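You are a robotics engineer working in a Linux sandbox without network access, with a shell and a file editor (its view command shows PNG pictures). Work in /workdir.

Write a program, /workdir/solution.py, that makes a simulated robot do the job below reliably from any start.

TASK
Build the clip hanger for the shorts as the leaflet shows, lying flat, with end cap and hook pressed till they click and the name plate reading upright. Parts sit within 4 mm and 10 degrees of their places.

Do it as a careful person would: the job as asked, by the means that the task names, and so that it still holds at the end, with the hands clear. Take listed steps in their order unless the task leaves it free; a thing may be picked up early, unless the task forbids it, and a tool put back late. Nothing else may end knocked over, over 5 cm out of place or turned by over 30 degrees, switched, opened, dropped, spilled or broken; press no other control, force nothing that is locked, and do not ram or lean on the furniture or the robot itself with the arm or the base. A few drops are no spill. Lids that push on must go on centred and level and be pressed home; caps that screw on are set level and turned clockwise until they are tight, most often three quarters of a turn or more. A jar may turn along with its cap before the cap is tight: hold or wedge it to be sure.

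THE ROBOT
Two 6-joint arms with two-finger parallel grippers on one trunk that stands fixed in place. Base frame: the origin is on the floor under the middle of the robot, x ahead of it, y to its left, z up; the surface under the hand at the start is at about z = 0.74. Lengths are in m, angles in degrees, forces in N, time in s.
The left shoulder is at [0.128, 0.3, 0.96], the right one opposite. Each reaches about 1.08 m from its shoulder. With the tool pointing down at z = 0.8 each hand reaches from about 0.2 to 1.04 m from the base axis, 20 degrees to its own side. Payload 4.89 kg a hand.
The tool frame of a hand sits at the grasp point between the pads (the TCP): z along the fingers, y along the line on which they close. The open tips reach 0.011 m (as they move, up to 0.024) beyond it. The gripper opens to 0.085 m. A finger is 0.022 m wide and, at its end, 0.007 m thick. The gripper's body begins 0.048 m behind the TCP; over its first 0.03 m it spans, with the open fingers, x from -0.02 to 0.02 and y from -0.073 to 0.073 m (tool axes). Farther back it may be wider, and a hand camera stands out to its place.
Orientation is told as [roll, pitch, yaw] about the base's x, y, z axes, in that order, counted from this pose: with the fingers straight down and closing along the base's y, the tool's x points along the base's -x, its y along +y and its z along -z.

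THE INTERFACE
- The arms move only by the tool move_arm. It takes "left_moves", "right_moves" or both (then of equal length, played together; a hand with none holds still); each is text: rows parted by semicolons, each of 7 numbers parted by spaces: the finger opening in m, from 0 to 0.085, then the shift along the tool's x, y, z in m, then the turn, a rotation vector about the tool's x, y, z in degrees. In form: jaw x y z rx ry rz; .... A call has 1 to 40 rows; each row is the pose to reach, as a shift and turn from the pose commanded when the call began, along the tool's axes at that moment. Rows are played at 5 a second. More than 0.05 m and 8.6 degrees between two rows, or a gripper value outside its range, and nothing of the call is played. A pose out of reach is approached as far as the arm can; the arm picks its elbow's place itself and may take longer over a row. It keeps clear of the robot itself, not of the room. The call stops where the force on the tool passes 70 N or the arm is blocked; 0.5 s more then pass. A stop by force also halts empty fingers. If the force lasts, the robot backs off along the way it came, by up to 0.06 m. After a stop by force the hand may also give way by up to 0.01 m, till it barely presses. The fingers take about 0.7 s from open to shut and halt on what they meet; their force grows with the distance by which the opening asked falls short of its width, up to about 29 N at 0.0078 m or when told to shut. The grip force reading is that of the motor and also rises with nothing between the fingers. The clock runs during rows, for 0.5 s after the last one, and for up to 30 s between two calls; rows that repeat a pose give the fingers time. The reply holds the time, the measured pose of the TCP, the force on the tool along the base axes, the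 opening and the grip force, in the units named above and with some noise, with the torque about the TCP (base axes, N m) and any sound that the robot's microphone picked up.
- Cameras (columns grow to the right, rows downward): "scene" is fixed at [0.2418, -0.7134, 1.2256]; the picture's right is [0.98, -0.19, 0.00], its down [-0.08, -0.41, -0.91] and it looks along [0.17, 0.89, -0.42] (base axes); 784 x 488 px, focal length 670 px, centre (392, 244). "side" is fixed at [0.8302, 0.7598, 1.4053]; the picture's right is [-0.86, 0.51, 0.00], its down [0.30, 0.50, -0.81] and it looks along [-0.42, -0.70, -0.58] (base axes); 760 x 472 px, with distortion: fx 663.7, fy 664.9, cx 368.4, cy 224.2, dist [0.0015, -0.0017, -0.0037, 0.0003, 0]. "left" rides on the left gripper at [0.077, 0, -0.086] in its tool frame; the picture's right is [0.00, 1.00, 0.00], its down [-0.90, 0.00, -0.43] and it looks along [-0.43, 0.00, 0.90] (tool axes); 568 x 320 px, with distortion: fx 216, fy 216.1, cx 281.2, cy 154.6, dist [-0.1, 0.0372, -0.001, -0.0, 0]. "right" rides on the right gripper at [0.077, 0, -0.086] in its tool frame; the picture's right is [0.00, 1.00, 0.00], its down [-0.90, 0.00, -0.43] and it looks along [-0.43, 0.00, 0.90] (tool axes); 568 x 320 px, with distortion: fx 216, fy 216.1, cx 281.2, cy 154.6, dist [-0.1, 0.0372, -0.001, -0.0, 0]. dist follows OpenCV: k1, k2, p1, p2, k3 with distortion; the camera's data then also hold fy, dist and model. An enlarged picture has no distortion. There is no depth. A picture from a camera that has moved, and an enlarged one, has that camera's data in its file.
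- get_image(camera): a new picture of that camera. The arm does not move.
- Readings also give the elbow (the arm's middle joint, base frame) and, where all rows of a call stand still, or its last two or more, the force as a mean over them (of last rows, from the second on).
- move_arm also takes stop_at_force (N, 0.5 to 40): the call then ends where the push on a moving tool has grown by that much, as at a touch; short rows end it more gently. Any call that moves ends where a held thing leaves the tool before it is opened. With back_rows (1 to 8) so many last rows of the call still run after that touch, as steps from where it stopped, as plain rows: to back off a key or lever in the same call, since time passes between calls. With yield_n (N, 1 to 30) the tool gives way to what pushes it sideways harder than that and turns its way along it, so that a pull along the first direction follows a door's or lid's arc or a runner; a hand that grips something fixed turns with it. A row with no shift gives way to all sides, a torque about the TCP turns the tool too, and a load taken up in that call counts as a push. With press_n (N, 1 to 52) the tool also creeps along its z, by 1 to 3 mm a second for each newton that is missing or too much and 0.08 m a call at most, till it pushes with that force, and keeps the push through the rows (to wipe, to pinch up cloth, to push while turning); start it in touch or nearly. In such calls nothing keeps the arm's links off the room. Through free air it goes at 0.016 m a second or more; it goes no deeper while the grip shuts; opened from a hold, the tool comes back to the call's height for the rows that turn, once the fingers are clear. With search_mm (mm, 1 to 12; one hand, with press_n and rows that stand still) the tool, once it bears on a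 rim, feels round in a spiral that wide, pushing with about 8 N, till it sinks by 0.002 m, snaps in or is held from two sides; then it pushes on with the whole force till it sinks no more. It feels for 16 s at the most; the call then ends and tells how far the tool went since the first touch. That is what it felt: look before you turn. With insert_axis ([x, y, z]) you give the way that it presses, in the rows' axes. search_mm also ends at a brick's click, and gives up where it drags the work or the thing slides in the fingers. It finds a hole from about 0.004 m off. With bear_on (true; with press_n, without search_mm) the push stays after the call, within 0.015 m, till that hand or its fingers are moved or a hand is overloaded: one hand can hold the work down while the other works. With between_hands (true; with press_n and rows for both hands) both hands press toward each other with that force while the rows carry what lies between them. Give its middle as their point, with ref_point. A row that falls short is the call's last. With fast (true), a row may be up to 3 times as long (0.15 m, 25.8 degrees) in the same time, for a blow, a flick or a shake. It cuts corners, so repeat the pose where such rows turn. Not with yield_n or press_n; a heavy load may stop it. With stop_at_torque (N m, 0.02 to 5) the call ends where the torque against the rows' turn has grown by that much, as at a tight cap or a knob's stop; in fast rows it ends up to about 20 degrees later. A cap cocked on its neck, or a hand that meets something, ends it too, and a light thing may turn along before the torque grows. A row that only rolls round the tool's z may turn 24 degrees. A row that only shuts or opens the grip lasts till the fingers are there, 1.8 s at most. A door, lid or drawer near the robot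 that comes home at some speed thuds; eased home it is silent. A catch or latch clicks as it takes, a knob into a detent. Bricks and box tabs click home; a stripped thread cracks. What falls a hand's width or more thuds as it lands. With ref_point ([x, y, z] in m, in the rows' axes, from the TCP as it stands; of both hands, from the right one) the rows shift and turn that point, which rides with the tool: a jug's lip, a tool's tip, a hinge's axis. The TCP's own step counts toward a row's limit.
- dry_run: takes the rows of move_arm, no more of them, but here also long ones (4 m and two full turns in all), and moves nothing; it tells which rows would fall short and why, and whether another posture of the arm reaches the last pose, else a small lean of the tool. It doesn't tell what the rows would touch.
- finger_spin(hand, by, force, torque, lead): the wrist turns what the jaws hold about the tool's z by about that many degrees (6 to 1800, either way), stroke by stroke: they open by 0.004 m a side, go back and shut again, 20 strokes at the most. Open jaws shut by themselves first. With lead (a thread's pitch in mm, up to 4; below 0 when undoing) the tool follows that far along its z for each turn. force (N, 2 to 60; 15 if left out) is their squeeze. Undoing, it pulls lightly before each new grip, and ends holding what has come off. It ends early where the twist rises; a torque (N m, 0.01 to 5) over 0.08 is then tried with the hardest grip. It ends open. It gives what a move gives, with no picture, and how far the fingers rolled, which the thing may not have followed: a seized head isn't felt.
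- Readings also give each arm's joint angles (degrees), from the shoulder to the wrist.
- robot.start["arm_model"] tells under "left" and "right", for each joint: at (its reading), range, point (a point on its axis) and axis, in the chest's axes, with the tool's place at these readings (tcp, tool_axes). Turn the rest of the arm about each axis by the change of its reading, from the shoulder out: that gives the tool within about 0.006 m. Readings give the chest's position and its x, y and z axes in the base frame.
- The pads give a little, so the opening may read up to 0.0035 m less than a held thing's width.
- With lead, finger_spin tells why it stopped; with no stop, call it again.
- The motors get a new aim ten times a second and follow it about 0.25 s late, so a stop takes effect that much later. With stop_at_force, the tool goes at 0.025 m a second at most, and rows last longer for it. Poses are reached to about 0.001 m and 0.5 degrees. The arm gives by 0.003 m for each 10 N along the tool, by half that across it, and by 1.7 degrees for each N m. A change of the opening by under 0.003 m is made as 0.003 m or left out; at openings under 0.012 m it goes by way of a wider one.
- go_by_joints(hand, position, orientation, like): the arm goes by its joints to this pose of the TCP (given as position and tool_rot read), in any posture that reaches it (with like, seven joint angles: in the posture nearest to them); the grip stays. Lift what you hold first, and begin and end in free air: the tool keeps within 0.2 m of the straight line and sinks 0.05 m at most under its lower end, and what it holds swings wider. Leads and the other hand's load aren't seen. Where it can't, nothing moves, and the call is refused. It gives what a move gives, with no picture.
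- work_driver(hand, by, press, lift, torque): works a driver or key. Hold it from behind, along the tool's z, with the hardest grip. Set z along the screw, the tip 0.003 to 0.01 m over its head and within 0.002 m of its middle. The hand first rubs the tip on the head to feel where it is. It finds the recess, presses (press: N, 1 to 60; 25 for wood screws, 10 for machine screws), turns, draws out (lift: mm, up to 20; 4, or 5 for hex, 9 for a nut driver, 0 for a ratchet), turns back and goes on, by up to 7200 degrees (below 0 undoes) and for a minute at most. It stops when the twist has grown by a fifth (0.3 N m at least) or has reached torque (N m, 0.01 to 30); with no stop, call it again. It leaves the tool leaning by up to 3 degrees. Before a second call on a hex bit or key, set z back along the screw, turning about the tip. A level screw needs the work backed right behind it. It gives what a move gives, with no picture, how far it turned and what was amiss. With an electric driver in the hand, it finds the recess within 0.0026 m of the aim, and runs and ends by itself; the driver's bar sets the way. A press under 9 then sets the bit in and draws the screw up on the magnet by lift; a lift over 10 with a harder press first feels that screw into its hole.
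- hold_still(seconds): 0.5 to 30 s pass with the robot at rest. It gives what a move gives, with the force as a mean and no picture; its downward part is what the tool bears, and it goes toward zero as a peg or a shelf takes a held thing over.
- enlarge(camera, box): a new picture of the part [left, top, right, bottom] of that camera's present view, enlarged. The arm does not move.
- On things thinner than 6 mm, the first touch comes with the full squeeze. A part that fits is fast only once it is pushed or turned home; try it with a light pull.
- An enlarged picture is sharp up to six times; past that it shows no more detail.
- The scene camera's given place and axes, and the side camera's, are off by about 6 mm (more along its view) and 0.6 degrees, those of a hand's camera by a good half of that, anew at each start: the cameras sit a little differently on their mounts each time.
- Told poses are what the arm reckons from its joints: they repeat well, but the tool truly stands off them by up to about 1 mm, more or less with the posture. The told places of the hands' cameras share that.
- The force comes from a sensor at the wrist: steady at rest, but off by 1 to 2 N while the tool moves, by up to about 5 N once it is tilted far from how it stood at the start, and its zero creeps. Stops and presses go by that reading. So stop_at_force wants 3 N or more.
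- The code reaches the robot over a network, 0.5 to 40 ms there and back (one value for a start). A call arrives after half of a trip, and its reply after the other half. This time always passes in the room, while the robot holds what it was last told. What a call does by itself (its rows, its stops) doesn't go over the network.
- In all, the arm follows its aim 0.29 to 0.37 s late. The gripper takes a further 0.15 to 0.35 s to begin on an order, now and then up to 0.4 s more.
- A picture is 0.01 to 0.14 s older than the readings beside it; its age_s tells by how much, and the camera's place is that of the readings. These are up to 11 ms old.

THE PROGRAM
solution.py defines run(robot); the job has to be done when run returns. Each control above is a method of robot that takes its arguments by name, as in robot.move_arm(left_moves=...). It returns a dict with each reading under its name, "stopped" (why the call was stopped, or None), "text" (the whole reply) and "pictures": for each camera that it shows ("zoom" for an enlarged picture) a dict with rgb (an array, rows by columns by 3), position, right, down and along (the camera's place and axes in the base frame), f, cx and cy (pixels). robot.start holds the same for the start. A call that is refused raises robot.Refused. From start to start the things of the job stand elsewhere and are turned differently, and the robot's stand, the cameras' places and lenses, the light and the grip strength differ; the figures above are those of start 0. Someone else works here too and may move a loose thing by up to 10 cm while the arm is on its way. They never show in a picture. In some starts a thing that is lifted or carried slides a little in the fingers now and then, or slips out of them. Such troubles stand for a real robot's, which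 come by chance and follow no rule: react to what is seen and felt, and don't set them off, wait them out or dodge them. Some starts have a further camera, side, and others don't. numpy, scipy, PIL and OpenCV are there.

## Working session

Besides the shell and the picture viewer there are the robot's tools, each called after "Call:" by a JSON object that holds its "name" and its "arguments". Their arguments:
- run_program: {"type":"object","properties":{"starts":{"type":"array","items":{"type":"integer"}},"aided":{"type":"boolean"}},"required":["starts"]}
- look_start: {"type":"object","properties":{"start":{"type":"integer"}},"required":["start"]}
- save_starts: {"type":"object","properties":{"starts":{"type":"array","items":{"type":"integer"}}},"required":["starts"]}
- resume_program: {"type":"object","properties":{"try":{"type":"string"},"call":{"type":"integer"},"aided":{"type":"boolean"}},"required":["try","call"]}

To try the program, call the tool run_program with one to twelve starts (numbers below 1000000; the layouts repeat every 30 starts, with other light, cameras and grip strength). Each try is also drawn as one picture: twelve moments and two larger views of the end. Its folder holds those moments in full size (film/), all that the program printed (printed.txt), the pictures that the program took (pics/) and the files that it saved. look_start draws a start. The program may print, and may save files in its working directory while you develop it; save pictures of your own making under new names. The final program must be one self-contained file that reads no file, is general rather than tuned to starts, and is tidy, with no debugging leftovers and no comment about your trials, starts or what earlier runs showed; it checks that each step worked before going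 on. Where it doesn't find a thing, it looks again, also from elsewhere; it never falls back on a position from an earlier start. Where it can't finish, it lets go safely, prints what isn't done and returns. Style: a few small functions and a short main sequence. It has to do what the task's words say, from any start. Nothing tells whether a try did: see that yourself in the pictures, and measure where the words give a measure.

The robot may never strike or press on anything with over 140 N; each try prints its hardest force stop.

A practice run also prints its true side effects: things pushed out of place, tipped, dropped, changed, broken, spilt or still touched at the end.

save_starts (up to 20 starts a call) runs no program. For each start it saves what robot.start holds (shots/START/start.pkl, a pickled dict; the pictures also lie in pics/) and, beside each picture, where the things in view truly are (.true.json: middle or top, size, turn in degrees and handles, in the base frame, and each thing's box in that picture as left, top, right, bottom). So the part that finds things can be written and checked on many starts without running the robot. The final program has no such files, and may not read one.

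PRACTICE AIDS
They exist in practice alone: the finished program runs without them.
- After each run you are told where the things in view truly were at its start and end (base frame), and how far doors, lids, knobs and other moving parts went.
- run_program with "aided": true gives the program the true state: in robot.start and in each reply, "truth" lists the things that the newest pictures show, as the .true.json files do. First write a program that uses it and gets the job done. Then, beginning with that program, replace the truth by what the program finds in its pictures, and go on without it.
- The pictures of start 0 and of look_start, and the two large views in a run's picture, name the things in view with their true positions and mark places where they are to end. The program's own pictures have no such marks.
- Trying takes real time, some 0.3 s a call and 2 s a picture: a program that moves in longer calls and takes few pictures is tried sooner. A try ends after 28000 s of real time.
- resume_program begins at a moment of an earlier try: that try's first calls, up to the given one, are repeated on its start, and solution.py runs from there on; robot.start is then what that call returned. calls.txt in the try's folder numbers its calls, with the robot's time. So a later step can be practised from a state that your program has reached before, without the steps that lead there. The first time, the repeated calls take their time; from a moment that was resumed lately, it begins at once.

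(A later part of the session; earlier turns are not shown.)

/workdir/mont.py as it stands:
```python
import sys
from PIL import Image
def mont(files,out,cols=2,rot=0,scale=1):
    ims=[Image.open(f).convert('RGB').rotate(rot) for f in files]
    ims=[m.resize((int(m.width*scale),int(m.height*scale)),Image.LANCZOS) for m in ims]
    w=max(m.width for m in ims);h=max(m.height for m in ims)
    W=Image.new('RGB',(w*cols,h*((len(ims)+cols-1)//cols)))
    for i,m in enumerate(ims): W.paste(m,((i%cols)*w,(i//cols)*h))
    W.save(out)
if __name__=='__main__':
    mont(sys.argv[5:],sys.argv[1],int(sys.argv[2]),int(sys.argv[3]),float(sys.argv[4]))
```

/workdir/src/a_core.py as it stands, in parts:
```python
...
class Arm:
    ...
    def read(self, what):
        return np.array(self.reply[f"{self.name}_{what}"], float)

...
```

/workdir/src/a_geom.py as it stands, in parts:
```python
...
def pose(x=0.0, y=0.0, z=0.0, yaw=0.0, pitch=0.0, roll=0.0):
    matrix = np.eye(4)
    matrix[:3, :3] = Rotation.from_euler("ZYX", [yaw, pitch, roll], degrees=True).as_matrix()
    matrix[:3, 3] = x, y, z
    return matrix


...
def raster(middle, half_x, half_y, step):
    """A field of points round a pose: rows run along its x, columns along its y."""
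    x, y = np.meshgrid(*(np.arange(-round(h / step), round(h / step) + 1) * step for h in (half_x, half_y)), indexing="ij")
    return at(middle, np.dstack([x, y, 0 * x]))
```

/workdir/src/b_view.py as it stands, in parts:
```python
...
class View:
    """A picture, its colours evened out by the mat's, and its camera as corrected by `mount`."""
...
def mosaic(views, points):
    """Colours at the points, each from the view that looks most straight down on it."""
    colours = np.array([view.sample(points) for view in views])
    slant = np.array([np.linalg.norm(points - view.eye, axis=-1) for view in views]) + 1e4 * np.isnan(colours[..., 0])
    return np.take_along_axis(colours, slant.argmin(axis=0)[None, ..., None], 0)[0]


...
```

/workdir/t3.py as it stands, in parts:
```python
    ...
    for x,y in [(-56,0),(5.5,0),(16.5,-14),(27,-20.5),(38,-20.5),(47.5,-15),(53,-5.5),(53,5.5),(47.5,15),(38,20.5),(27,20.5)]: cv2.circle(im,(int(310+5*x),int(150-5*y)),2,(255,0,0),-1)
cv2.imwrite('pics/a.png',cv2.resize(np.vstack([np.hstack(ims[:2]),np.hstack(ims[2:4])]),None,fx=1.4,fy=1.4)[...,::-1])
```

```bash
cd /workdir; for i in 1 2 3 4 5 6; do echo "------ mech$i"; cat src/t_mech$i.py; done; ls runs; ls shots
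```

```text
------ mech1

def say(tag,A):
    print(tag, A.name, 'pose',np.round(A.pose*[1000,1000,1000,1],1),'F',A.read('force'),'T',A.read('torque'),'w',A.read('width'),A.read('finger_force'),A.reply['stopped'], [l for l in A.reply['text'].split('\n') if 'sound' in l.lower() or 'click' in l.lower()])
def show(robot):
    r=robot.get_image(camera='scene')
    for t in r['truth']:
        if 'board' not in t['name'] and 'leaf' not in t['name']: print('    ',t['name'],t['centre'],t['yaw'],t['tilt'])
def carry(A,src,dst,w,H=0.80):
    A.travel(src,H,jaw=w+0.014); say('down',A)
    A.move(A.pose,jaw=0,rest=4); say('grip',A)
    A.travel(shifted(dst,z=20),H)
    A.move(dst,stop_at_force=4,step=0.005); say('set',A)
    A.move(A.pose,jaw=w+0.008,rest=3); say('open',A)
    A.reach(shifted(A.pose,z=50))
def run(robot):
    L, R = Arm(robot,'left'), Arm(robot,'right')
    Z=0.746
    F=np.array([0.44,0.08,Z,0])
    L.reach(np.array([0.42,0.5,1.0,0]))
    carry(R,np.array([0.317,0.11,Z+0.003,90]),shifted(F,-40,0,3,90),0.016)
    carry(R,shifted(np.array([0.226,-0.075,Z+0.003,-94]),-17),shifted(F,-67,-123,3),0.022)
    carry(R,np.array([0.41,-0.16,Z+0.003,0]),shifted(F,90,-150,3),0.016)
    R.travel(np.array([0.42,-0.5,1.0,0]),0.9)
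    carry(L,shifted(np.array([0.373,0.288,Z+0.003,-73]),-17),shifted(F,-67,123,3),0.022)
    show(robot)
    L.hover(shifted(F,-40,0),0.25); L.picture()
    L.travel(np.array([0.42,0.5,1.0,0]),0.9)
    # rod
    tip=0.06+0.1675
    R.travel(np.array([0.262,tip-0.2,0.759-0.0055,90]),0.80,jaw=0.025); say('rod down',R)
    R.move(R.pose,jaw=0,rest=4); say('grip',R)
    R.reach(shifted(R.pose,z=40),rest=3); say('lifted',R)
    R.travel(shifted(F,-40,-153-200-8,2.5,90),0.79,rest=3); say('aligned',R)
    show(robot)
    for yaw,sl in ((0,0),(0,30),(-90,30)):
        try:
            L.hover(shifted(F,-40,-160,8,yaw),0.16,slant=sl); L.picture(at(shifted(F,-40,-160,8),box(-30,30,-30,30)))
        except Trouble as e: print(e)
    print(R.pose, L.pose)
------ mech2
def run(robot):
    print(robot.start.keys())
    L,R=arms(robot)
    Z=0.746
    F=np.array([0.44,0.08,Z,0])
    L.travel(shifted(F,-20,144,20,0),0.80,jaw=0.0,rest=4); say('over',L)
    L.move(shifted(F,-20,144,10,0),stop_at_force=8,step=0.003); say('press',L); print(L.reply['text'])
    for v in (-150,-140,-130,-120,-110,-100,-50,0,30):
        s=R.move(shifted(F,-40,v-200,2.5,90),stop_at_force=8,step=0.005,rest=3); say(f'tip {v}',R)
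        if s: return
    R.move(R.pose,jaw=0.02,rest=3)
    R.travel(shifted(F,-40,30-326,2.5,90),0.775,jaw=0.028); R.move(R.pose,jaw=0,rest=4); say('regrip',R)
    for v in (100,110,120,130,140,150,158):
        s=R.move(shifted(F,-40,v-328,2.5,90),stop_at_force=8,step=0.005,rest=3); say(f'tip {v}',R)
        if s: return
    s=R.move(shifted(F,-40,170-328,2.5,90),stop_at_force=5,step=0.002,rest=3); say(f'home',R)
    show(robot)
    L.reach(shifted(L.pose,z=40))
    L.hover(shifted(F,-40,160,8,0),0.16,slant=0); L.picture(at(shifted(F,-40,160,8),box(-30,30,-30,30)))
    R.picture()
------ mech3
def run(robot):
    L,R=arms(robot)
    Z=0.746
    F=np.array([0.44,0.083,Z,0])
    L.travel(shifted(F,-20,144,18,0),0.80,jaw=0.0,rest=4); say('over',L)
    L.move(L.pose,press_n=12,bear_on=True,rest=6); say('press',L); print(L.reply['text'][-300:])
    R.move(R.pose,jaw=0.025,rest=3)
    R.travel(shifted(F,-40,-153-18-11-8,2.5,90),0.775,jaw=0.0,rest=3); say('behind',R); say('',L)
    R.move(shifted(F,-40,-153-18-11+3,2.5,90),stop_at_force=4,step=0.002); say('home',R)
    L.reply=R.reply; say('left',L)
    L.move(shifted(L.pose,z=30),jaw=0.03); say('left up',L)
    show(robot)
    cap=np.array([0.322,0.33,Z,90])
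    L.travel(shifted(cap,4,0,2),0.79,jaw=0.03); L.picture(at(cap,box(-30,30,-30,30)))
    L.move(L.pose,jaw=0,rest=4); say('grip',L)
    L.travel(shifted(F,-40,153+11+5+13.5,3.2,90),0.78,rest=2); L.picture(at(shifted(F,-40,160,8),box(-30,30,-30,30)))
    for v in (16,12,10,8,6,4,2,0,-2,-4,-6,-8):
        s=L.move(shifted(F,-40,153+13.5+v,3.2,90),step=0.002,rest=2,loaded=True); say(f'cap {v}',L); print('     R',L.reply['right_force'],L.reply['right_position'],L.reply['left_position'], L.reply['text'].split('\n')[-1][:200])
        if abs(L.read('force')[1])>28: break
    L.picture(at(shifted(F,-40,160,8),box(-30,30,-30,30)))
    show(robot)
------ mech4
def carry(A,src,dst,w,H=0.785):
    A.travel(src,H,jaw=w+0.014); say('down',A)
    A.move(A.pose,jaw=0,rest=4); say('grip',A)
    A.travel(shifted(dst,z=20),H)
    A.move(dst,stop_at_force=4,step=0.005); say('set',A)
    A.move(A.pose,jaw=w+0.008,rest=3); say('open',A)
    A.reach(shifted(A.pose,z=50))
def run(robot):
    L,R=arms(robot)
    Z=0.746
    F=np.array([0.4432,0.083,Z,-1.4])
    carry(R,np.array([0.530+0.004,-0.0695,Z+0.003,0]),shifted(F,62.7,0,3),0.016)
    show(robot)
    R.travel(shifted(F,-66,0,2.5),0.79,jaw=0.04,tilt=(0,-15)); say('back',R)
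    R.move(shifted(F,-59,0,2.5),tilt=(0,-15),step=0.003); say('back',R)
    hook=np.array([0.534,0.32,Z+0.010,0])
    L.travel(shifted(hook,-7,0,-5.5),0.80,jaw=0.024); L.picture(at(hook,box(-60,30,-30,30)))
    L.move(L.pose,jaw=0,rest=4); say('grip',L)
    L.travel(shifted(F,83+36,0,2.5),0.785,rest=2); L.picture(at(shifted(F,60,0,8),box(-30,30,-30,30)))
    show(robot)
    for v in (30,24,18,14,10,6,4,2,0,-2,-4,-6,-8,-10):
        s=L.move(shifted(F,83+v,0,2.5),step=0.002,rest=2,loaded=True); say(f'hook {v}',L); print('     R',L.reply['right_force'],L.reply['right_position'],L.reply['left_position'])
        if abs(L.read('force')[0])>28 or 'heard' in L.reply: break
    L.picture(at(shifted(F,60,0,8),box(-30,30,-30,30)))
    L.move(shifted(L.pose,x=2),loaded=True); say('relax',L)
    L.move(L.pose,jaw=0.026,rest=3); L.travel(np.array([0.42,0.5,1.0,0]),0.85)
    R.move(shifted(R.pose,x=-5),tilt=R.tilt); R.reach(shifted(R.pose,z=40),tilt=R.tilt)
    show(robot)
    R.hover(shifted(F,30,0,8),0.25); R.picture()
    plate=np.array([0.577,-0.215,Z,149])
    R.travel(shifted(plate,0,0,6.5,-180),0.785,jaw=0.03); R.move(R.pose,jaw=0,rest=4); say('grip',R)
    R.travel(shifted(F,21,0,30,90),0.785); R.picture(at(shifted(F,21,0,16),box(-20,20,-30,30)))
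------ mech5
def run(robot):
    L,R=arms(robot)
    Z=0.746
    F=np.array([0.4425,0.083,Z,-1.4])
    R.tilt=np.array([0,-15.]); R.yaw=-1.4
    L.move(L.pose,jaw=0.02,rest=3); L.reach(shifted(L.pose,z=30))
    R.move(shifted(R.pose,x=-5),tilt=R.tilt); R.reach(shifted(R.pose,z=30),tilt=R.tilt)
    show(robot)
    L.travel(shifted(F,146+11+12,0,2.5),0.78,jaw=0); say('left',L)
    R.travel(shifted(F,8-11-6,0,3),0.78,jaw=0.035,tilt=(0,-15)); say('right',R)
    R.move(shifted(F,8-11,0,3),tilt=(0,-15)); say('right',R)
    L.picture()
    for v in range(6,-40,-3):
        s=L.move(shifted(F,157+v,0,2.5),step=0.002,rest=2,loaded=True); say(f'hook {v}',L); print('     R',L.reply['right_force'],L.reply['right_position'],L.reply['left_position'],L.reply['left_tool_rot'],L.reply['right_tool_rot'])
        if abs(L.read('force')[0])>30 or 'heard' in L.reply: break
    show(robot)
    L.move(shifted(F,157+10,0,2.5),step=0.004,loaded=True); say('relax',L)
    L.travel(np.array([0.42,0.5,1.0,0]),0.85)
    R.move(shifted(R.pose,x=-5),tilt=R.tilt); R.reach(shifted(R.pose,z=40),tilt=R.tilt)
    show(robot)
    R.hover(shifted(F,30,0,8),0.25); R.picture()
------ mech6
def run(robot):
    L,R=arms(robot)
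    show(robot)
    robot.hold_still(seconds=20)
    show(robot)
    Z=0.746
    F=np.array([0.442,0.083,Z,-1.4])
    R.hover(shifted(F,110,0,8),0.12,slant=0,tilt=(0,-35)); R.picture(at(shifted(F,110,0,8),box(-50,50,-30,30)))
002_start0
003_start0
004_start0
005_start0
006_start0
007_start0
008_start0
008_start1
008_start10
008_start11
008_start12
008_start14
008_start2
008_start3
008_start4
008_start5
008_start7
008_start9
009_start0
010_start0
011_start0
012_start0
013_start0
014_start0
015_start0
016_start0
017_start0
0
1
10
11
12
13
14
15
16
17
18
19
2
3
4
5
6
7
8
9
```

View /workdir/start0/pics/000_scene.png

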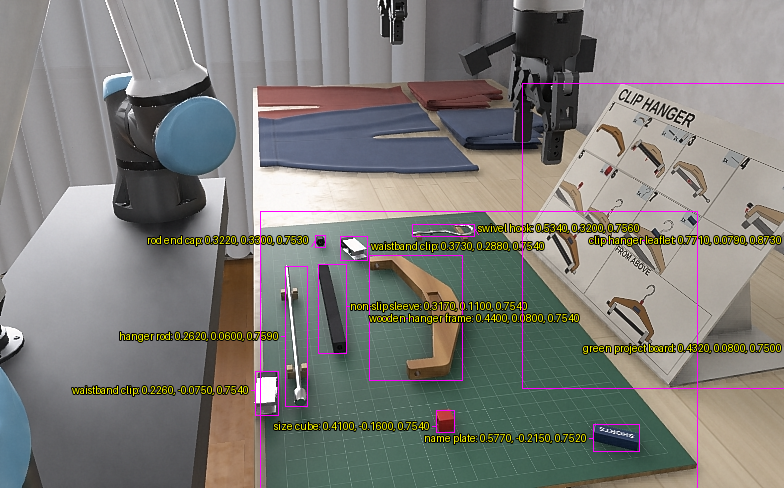

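```bash
cd /workdir; cat > t6.py <<'E'
import json,glob,numpy as np
np.set_printoptions(suppress=True,precision=0,linewidth=220)
for s in range(20):
    T={}
    for f in glob.glob(f'shots/{s}/pics/*.true.json'):
        d=json.load(open(f))
        d=d if isinstance(d,list) else d.get('things',d)
        for t in d:
            c=t.get('centre',t.get('middle'))
            T[(t['name'],round(c[0],2),round(c[1],2))]=t
    F=[t for t in T.values() if 'frame' in t['name']][0]; c0=np.array(F['centre'])*1000
    print(s,c0[:2],F['yaw'],' | '.join(f"{t['name'].split()[-1][:5]} {(np.array(t['centre'])*1000-c0)[:2]} {t['yaw']:.0f}" for k,t in sorted(T.items()) if t['name'].split()[-1] not in('frame','board','leaflet')))
E
python3 t6.py; python3 -c "
import json,glob
print(open(glob.glob('/workdir/shots/0/pics/*scene.true.json')[0]).read()[:1500])"
```

```text
0 [440.  80.] -90.0 rod [-178.  -20.] -180 | plate [ 137. -295.] 149 | sleev [-123.   30.] 178 | cap [-118.  250.] 90 | cube [ -30. -240.] -90 | hook [ 94. 240.] -90 | clip [-214. -155.] 176 | clip [-67. 208.] -163
1 [490. -20.] -90.0 rod [-178.  -19.] -180 | plate [  49. -313.] 133 | sleev [-123.   30.] 176 | cap [-118.  250.] 90 | cube [ -30. -240.] -90 | hook [ 94. 240.] -90 | clip [-101. -357.] -42 | clip [-57. 331.] -167
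2 [490.  30.] -90.0 rod [-178.  -20.] -180 | plate [ -14. -189.] 9 | sleev [-123.   30.] 176 | cap [-118.  250.] 90 | cube [ -30. -240.] -90 | hook [ 94. 240.] -90 | clip [-185.  275.] -8 | clip [ 169. -189.] -40
3 [490.  30.] -90.0 rod [-178.  -20.] -180 | plate [  17. -335.] 16 | sleev [-123.   30.] -176 | cap [-118.  250.] 90 | cube [ -30. -240.] -90 | hook [ 94. 240.] -90 | clip [  23. -229.] -33 | clip [160. 137.] -15
4 [590. -70.] -90.0 rod [-178.  -20.] -180 | plate [ 103. -272.] -120 | sleev [-123.   30.] 171 | cap [-118.  250.] 90 | cube [ -30. -240.] -90 | hook [ 94. 240.] -90 | clip [ 53. 331.] 151 | clip [ 143. -129.] -50
5 [440. -20.] -90.0 rod [-178.  -20.] -180 | plate [ 162. -158.] -139 | sleev [-123.   30.] 172 | cap [-118.  250.] 90 | cube [ -30. -240.] -90 | hook [ 94. 240.] -90 | clip [  84. -209.] -53 | clip [159. 313.] 57
6 [490. -70.] -90.0 rod [-178.  -20.] -180 | plate [ 175. -179.] 79 | sleev [-123.   30.] 172 | cap [-118.  250.] 90 | cube [ -30. -240.] -90 | hook [ 94. 240.] -90 | clip [ 68. 323.] 164 | clip [ 105. -189.] -26
7 [440.  30.] -90.0 rod [-178.  -20.] -180 | plate [ -88. -198.] 95 | sleev [-123.   30.] -177 | cap [-118.  250.] 90 | cube [ -30. -240.] -90 | hook [ 94. 240.] -90 | clip [-171. -301.] -5 | clip [100. 122.] 136
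8 [490.  30.] -90.0 rod [-178.  -20.] -180 | plate [ 153. -204.] 15 | sleev [-123.   30.] -179 | cap [-118.  250.] 90 | cube [ -30. -240.] -90 | hook [ 94. 240.] -90 | clip [-169.  215.] 78 | clip [  28. -293.] 106
9 [440. -20.] -90.0 rod [-178.  -20.] -180 | plate [ -96. -220.] -121 | sleev [-123.   30.] 168 | cap [-118.  250.] 90 | cube [ -30. -240.] -90 | hook [ 94. 240.] -90 | clip [107.  13.] -38 | clip [110. 303.] -57
10 [490. -20.] -90.0 rod [-178.  -20.] -180 | plate [  62. -212.] -123 | sleev [-123.   30.] 177 | cap [-118.  250.] 90 | cube [ -30. -240.] -90 | hook [ 94. 240.] -90 | clip [-116.  356.] -35 | clip [ -21. -184.] -94
{"time_s": 0.0, "things": [{"name": "waistband clip", "centre": [0.373, 0.288, 0.754], "size": [0.022, 0.058, 0.016], "yaw": -163.0, "tilt": 0, "foot_top_z": [0.746, 0.762], "box": [340, 236, 367, 260]}, {"name": "waistband clip", "centre": [0.226, -0.075, 0.754], "size": [0.022, 0.058, 0.016], "yaw": 176.0, "tilt": 0, "foot_top_z": [0.746, 0.762], "box": [255, 371, 278, 415]}, {"name": "non-slip sleeve", "centre": [0.317, 0.11, 0.754], "size": [0.016, 0.016, 0.222], "yaw": 178.0, "tilt": 90, "foot_top_z": [0.746, 0.762], "box": [318, 264, 346, 353]}, {"name": "hanger rod", "centre": [0.262, 0.06, 0.759], "size": [0.014, 0.014, 0.335], "yaw": -180.0, "tilt": 90, "foot_top_z": [0.752, 0.766], "box": [285, 266, 307, 406]}, {"name": "size cube", "centre": [0.41, -0.16, 0.754], "size": [0.016, 0.016, 0.016], "yaw": -90.0, "tilt": 90, "foot_top_z": [0.746, 0.762], "box": [436, 410, 454, 432]}, {"name": "name plate", "centre": [0.577, -0.215, 0.752], "size": [0.044, 0.015, 0.012], "yaw": 149.0, "tilt": 0, "foot_top_z": [0.746, 0.758], "box": [593, 424, 639, 451]}, {"name": "rod end cap", "centre": [0.322, 0.33, 0.753], "size": [0.014, 0.016, 0.019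], "yaw": 90.0, "tilt": 90, "foot_top_z": [0.746, 0.759], "box": [315, 235, 325, 247]}, {"name": "swivel hook", "centre": [0.534, 0.32, 0.756], "size": [0.047, 0.01, 0.112], "yaw": -90.0, "tilt": 90, "foot_top_z": [0.751, 0.761], "box": [412, 224, 474, 236]}, {"name": "wooden hanger frame", "centre": [0.44, 0.08, 0.754], "size": [0.306, 0.Traceback (most recent call last):
  File "/workdir/t6.py", line 11, in <module>
    F=[t for t in T.values() if 'frame' in t['name']][0]; c0=np.array(F['centre'])*1000
      ~~~~~~~~~~~~~~~~~~~~~~~~~~~~~~~~~~~~~~~~~~~~~~~^^^
IndexError: list index out of range
```

```bash
cd /workdir; sed -i "s/F=\[t for t in T.values() if 'frame' in t\['name'\]\]\[0\]; c0=np.array(F\['centre'\])\*1000/F=[t for t in T.values() if 'board' in t['name']][0]; c0=np.array(F['centre'])*1000+[8,0,0]/" t6.py; python3 t6.py | tail -9; ls start0/pics pics | head -50
```

```text
2 [490.  30.] -90.0 rod [-178.  -20.] -180 | plate [ -14. -189.] 9 | sleev [-123.   30.] 176 | cap [-118.  250.] 90 | cube [ -30. -240.] -90 | hook [ 94. 240.] -90 | clip [-185.  275.] -8 | clip [ 169. -189.] -40
3 [490.  30.] -90.0 rod [-178.  -20.] -180 | plate [  17. -335.] 16 | sleev [-123.   30.] -176 | cap [-118.  250.] 90 | cube [ -30. -240.] -90 | hook [ 94. 240.] -90 | clip [  23. -229.] -33 | clip [160. 137.] -15
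4 [590. -70.] -90.0 rod [-178.  -20.] -180 | plate [ 103. -272.] -120 | sleev [-123.   30.] 171 | cap [-118.  250.] 90 | cube [ -30. -240.] -90 | hook [ 94. 240.] -90 | clip [ 53. 331.] 151 | clip [ 143. -129.] -50
5 [440. -20.] -90.0 rod [-178.  -20.] -180 | plate [ 162. -158.] -139 | sleev [-123.   30.] 172 | cap [-118.  250.] 90 | cube [ -30. -240.] -90 | hook [ 94. 240.] -90 | clip [  84. -209.] -53 | clip [159. 313.] 57
6 [490. -70.] -90.0 rod [-178.  -20.] -180 | plate [ 175. -179.] 79 | sleev [-123.   30.] 172 | cap [-118.  250.] 90 | cube [ -30. -240.] -90 | hook [ 94. 240.] -90 | clip [ 68. 323.] 164 | clip [ 105. -189.] -26
7 [440.  30.] -90.0 rod [-178.  -20.] -180 | plate [ -88. -198.] 95 | sleev [-123.   30.] -177 | cap [-118.  250.] 90 | cube [ -30. -240.] -90 | hook [ 94. 240.] -90 | clip [-171. -301.] -5 | clip [100. 122.] 136
8 [490.  30.] -90.0 rod [-178.  -20.] -180 | plate [ 153. -204.] 15 | sleev [-123.   30.] -179 | cap [-118.  250.] 90 | cube [ -30. -240.] -90 | hook [ 94. 240.] -90 | clip [-169.  215.] 78 | clip [  28. -293.] 106
9 [440. -20.] -90.0 rod [-178.  -20.] -180 | plate [ -96. -220.] -121 | sleev [-123.   30.] 168 | cap [-118.  250.] 90 | cube [ -30. -240.] -90 | hook [ 94. 240.] -90 | clip [107.  13.] -38 | clip [110. 303.] -57
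10 [490. -20.] -90.0 rod [-178.  -20.] -180 | plate [  62. -212.] -123 | sleev [-123.   30.] 177 | cap [-118.  250.] 90 | cube [ -30. -240.] -90 | hook [ 94. 240.] -90 | clip [-116.  356.] -35 | clip [ -21. -184.] -94
pics:
a.png
m.png
m2.png

start0/pics:
000_left.json
000_left.png
000_right.json
000_right.png
000_scene.json
000_scene.png
000_side.json
000_side.pngTraceback (most recent call last):
  File "/workdir/t6.py", line 11, in <module>
    F=[t for t in T.values() if 'board' in t['name']][0]; c0=np.array(F['centre'])*1000+[8,0,0]
      ~~~~~~~~~~~~~~~~~~~~~~~~~~~~~~~~~~~~~~~~~~~~~~~^^^
IndexError: list index out of range
```

```bash
cd /workdir; ls shots/11 shots/11/pics shots/12/pics; cat shots/11/pics/*.true.json | head -c 1500; echo; python3 - <<'E'
import pickle,numpy as np
np.set_printoptions(suppress=True,precision=0,linewidth=220)
for s in (11,12,14):
    D=pickle.load(open(f'runs/008_start{s}/data.pkl','rb'))
    T=D['truth']
    F=[t for t in T if 'frame' in t['name']]
    c0=np.array(F[0]['centre'])*1000 if F else D['mat'][:3]*1000+[8,0,0]
    print(s,c0[:2],' | '.join(f"{t['name'].split()[-1][:5]} {(np.array(t['centre'])*1000-c0)[:2]} {t['yaw']:.0f}" for t in T))
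E
```

```text
shots/11:
pics
start.pkl

shots/11/pics:
000_left.json
000_left.png
000_left.true.json
000_right.json
000_right.png
000_right.true.json
000_scene.json
000_scene.png
000_scene.true.json
000_side.json
000_side.png
000_side.true.json

shots/12/pics:
000_left.json
000_left.png
000_left.true.json
000_right.json
000_right.png
000_right.true.json
000_scene.json
000_scene.png
000_scene.true.json
000_side.json
000_side.png
000_side.true.json
{"time_s": 0.0, "things": [{"name": "waistband clip", "centre": [0.382, 0.187, 0.754], "size": [0.022, 0.058, 0.016], "yaw": 4.0, "tilt": 0, "foot_top_z": [0.746, 0.762]}, {"name": "waistband clip", "centre": [0.55, -0.209, 0.754], "size": [0.022, 0.058, 0.016], "yaw": 134.0, "tilt": 0, "foot_top_z": [0.746, 0.762]}, {"name": "non-slip sleeve", "centre": [0.317, 0.01, 0.754], "size": [0.016, 0.016, 0.222], "yaw": 179.0, "tilt": 90, "foot_top_z": [0.746, 0.762]}, {"name": "hanger rod", "centre": [0.262, -0.039, 0.759], "size": [0.014, 0.014, 0.335], "yaw": -180.0, "tilt": 90, "foot_top_z": [0.752, 0.766]}, {"name": "size cube", "centre": [0.41, -0.26, 0.754], "size": [0.016, 0.016, 0.016], "yaw": -90.0, "tilt": 90, "foot_top_z": [0.746, 0.762]}, {"name": "name plate", "centre": [0.36, -0.274, 0.752], "size": [0.044, 0.015, 0.012], "yaw": 155.0, "tilt": 0, "foot_top_z": [0.746, 0.758]}, {"name": "rod end cap", "centre": [0.322, 0.23, 0.753], "size": [0.014, 0.016, 0.019], "yaw": 90.0, "tilt": 90, "foot_top_z": [0.746, 0.759]}, {"name": "swivel hook", "centre": [0.534, 0.22, 0.756], "size": [0.047, 0.01, 0.112], "yaw": -90.0, "tilt": 90, "foot_top_z": [0.751, 0.761], "box": [212, -15, 244, 64]}, {"name": "clip hanger leaflet", "centre": [0.762, 0.039, 0.873], "size": [0.42, 0.193, 0.265], "yaw": -92.0, "tilt": 0, "foot_top_z": [0.74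, 1.005], "box": [-41, 106, 257, 335]}]}{"time_s": 0.0, "things": [{"name": "waistband clip", "centre": [0.382, 0.187, 0.754], "size": [0.022, 0.058,
11 [440. -16.] clip [-58. 203.] 4 | clip [ 110. -193.] 134 | sleev [-123.   26.] 179 | rod [-178.  -23.] -180 | cube [ -30. -244.] -90 | plate [ -80. -258.] 155 | cap [-118.  246.] 90 | hook [ 94. 236.] -90 | leafl [322.  55.] -92
12 [540. -20.] clip [ -8. 321.] -91 | clip [ 102. -326.] 26 | sleev [-123.   30.] 178 | rod [-178.  -19.] -180 | cube [ -30. -240.] -90 | plate [-119. -138.] 169 | cap [-118.  250.] 90 | hook [ 94. 240.] -90 | frame [0. 0.] -90 | board [-8.  0.] -90 | leafl [320. -66.] -88
14 [540. -20.] clip [-175.  321.] 176 | clip [ -52. -306.] 74 | sleev [-123.   30.] 179 | rod [-178.  -20.] -180 | cube [ -30. -240.] -90 | plate [ 140. -262.] 99 | cap [-118.  250.] 90 | hook [ 94. 240.] -90 | frame [0. 0.] -90 | board [-8.  0.] -90 | leafl [323.  30.] -92
```

```bash
cd /workdir; cat > t7.py <<'E'
from t4 import *
D=pickle.load(open('runs/008_start0/data.pkl','rb'))
views=[View(p,D['Mright']) for p in D['survey']]
im=mosaic(views,raster(pose(440,80,754),280,420,0.7))
im=np.nan_to_num(im)[::-1,::-1].clip(0,255).astype(np.uint8).copy()
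for u in range(-250,251,50):
    y=int((280-u)/0.7); cv2.putText(im,str(u),(2,y),0,0.4,(255,255,0)); cv2.line(im,(0,y),(30,y),(255,255,0))
for v in range(-400,401,50):
    x=int((420-v)/0.7); cv2.putText(im,str(v),(x,795),0,0.4,(255,255,0)); cv2.line(im,(x,770),(x,800),(255,255,0))
cv2.imwrite('pics/a.png',im[...,::-1])
E
python3 t7.py; python3 mont.py pics/m.png 4 0 0.45 shots/{1,3,4,6,7,9,11,13,15,16,17,19}/pics/000_scene.png
```

```text
(no output)
```

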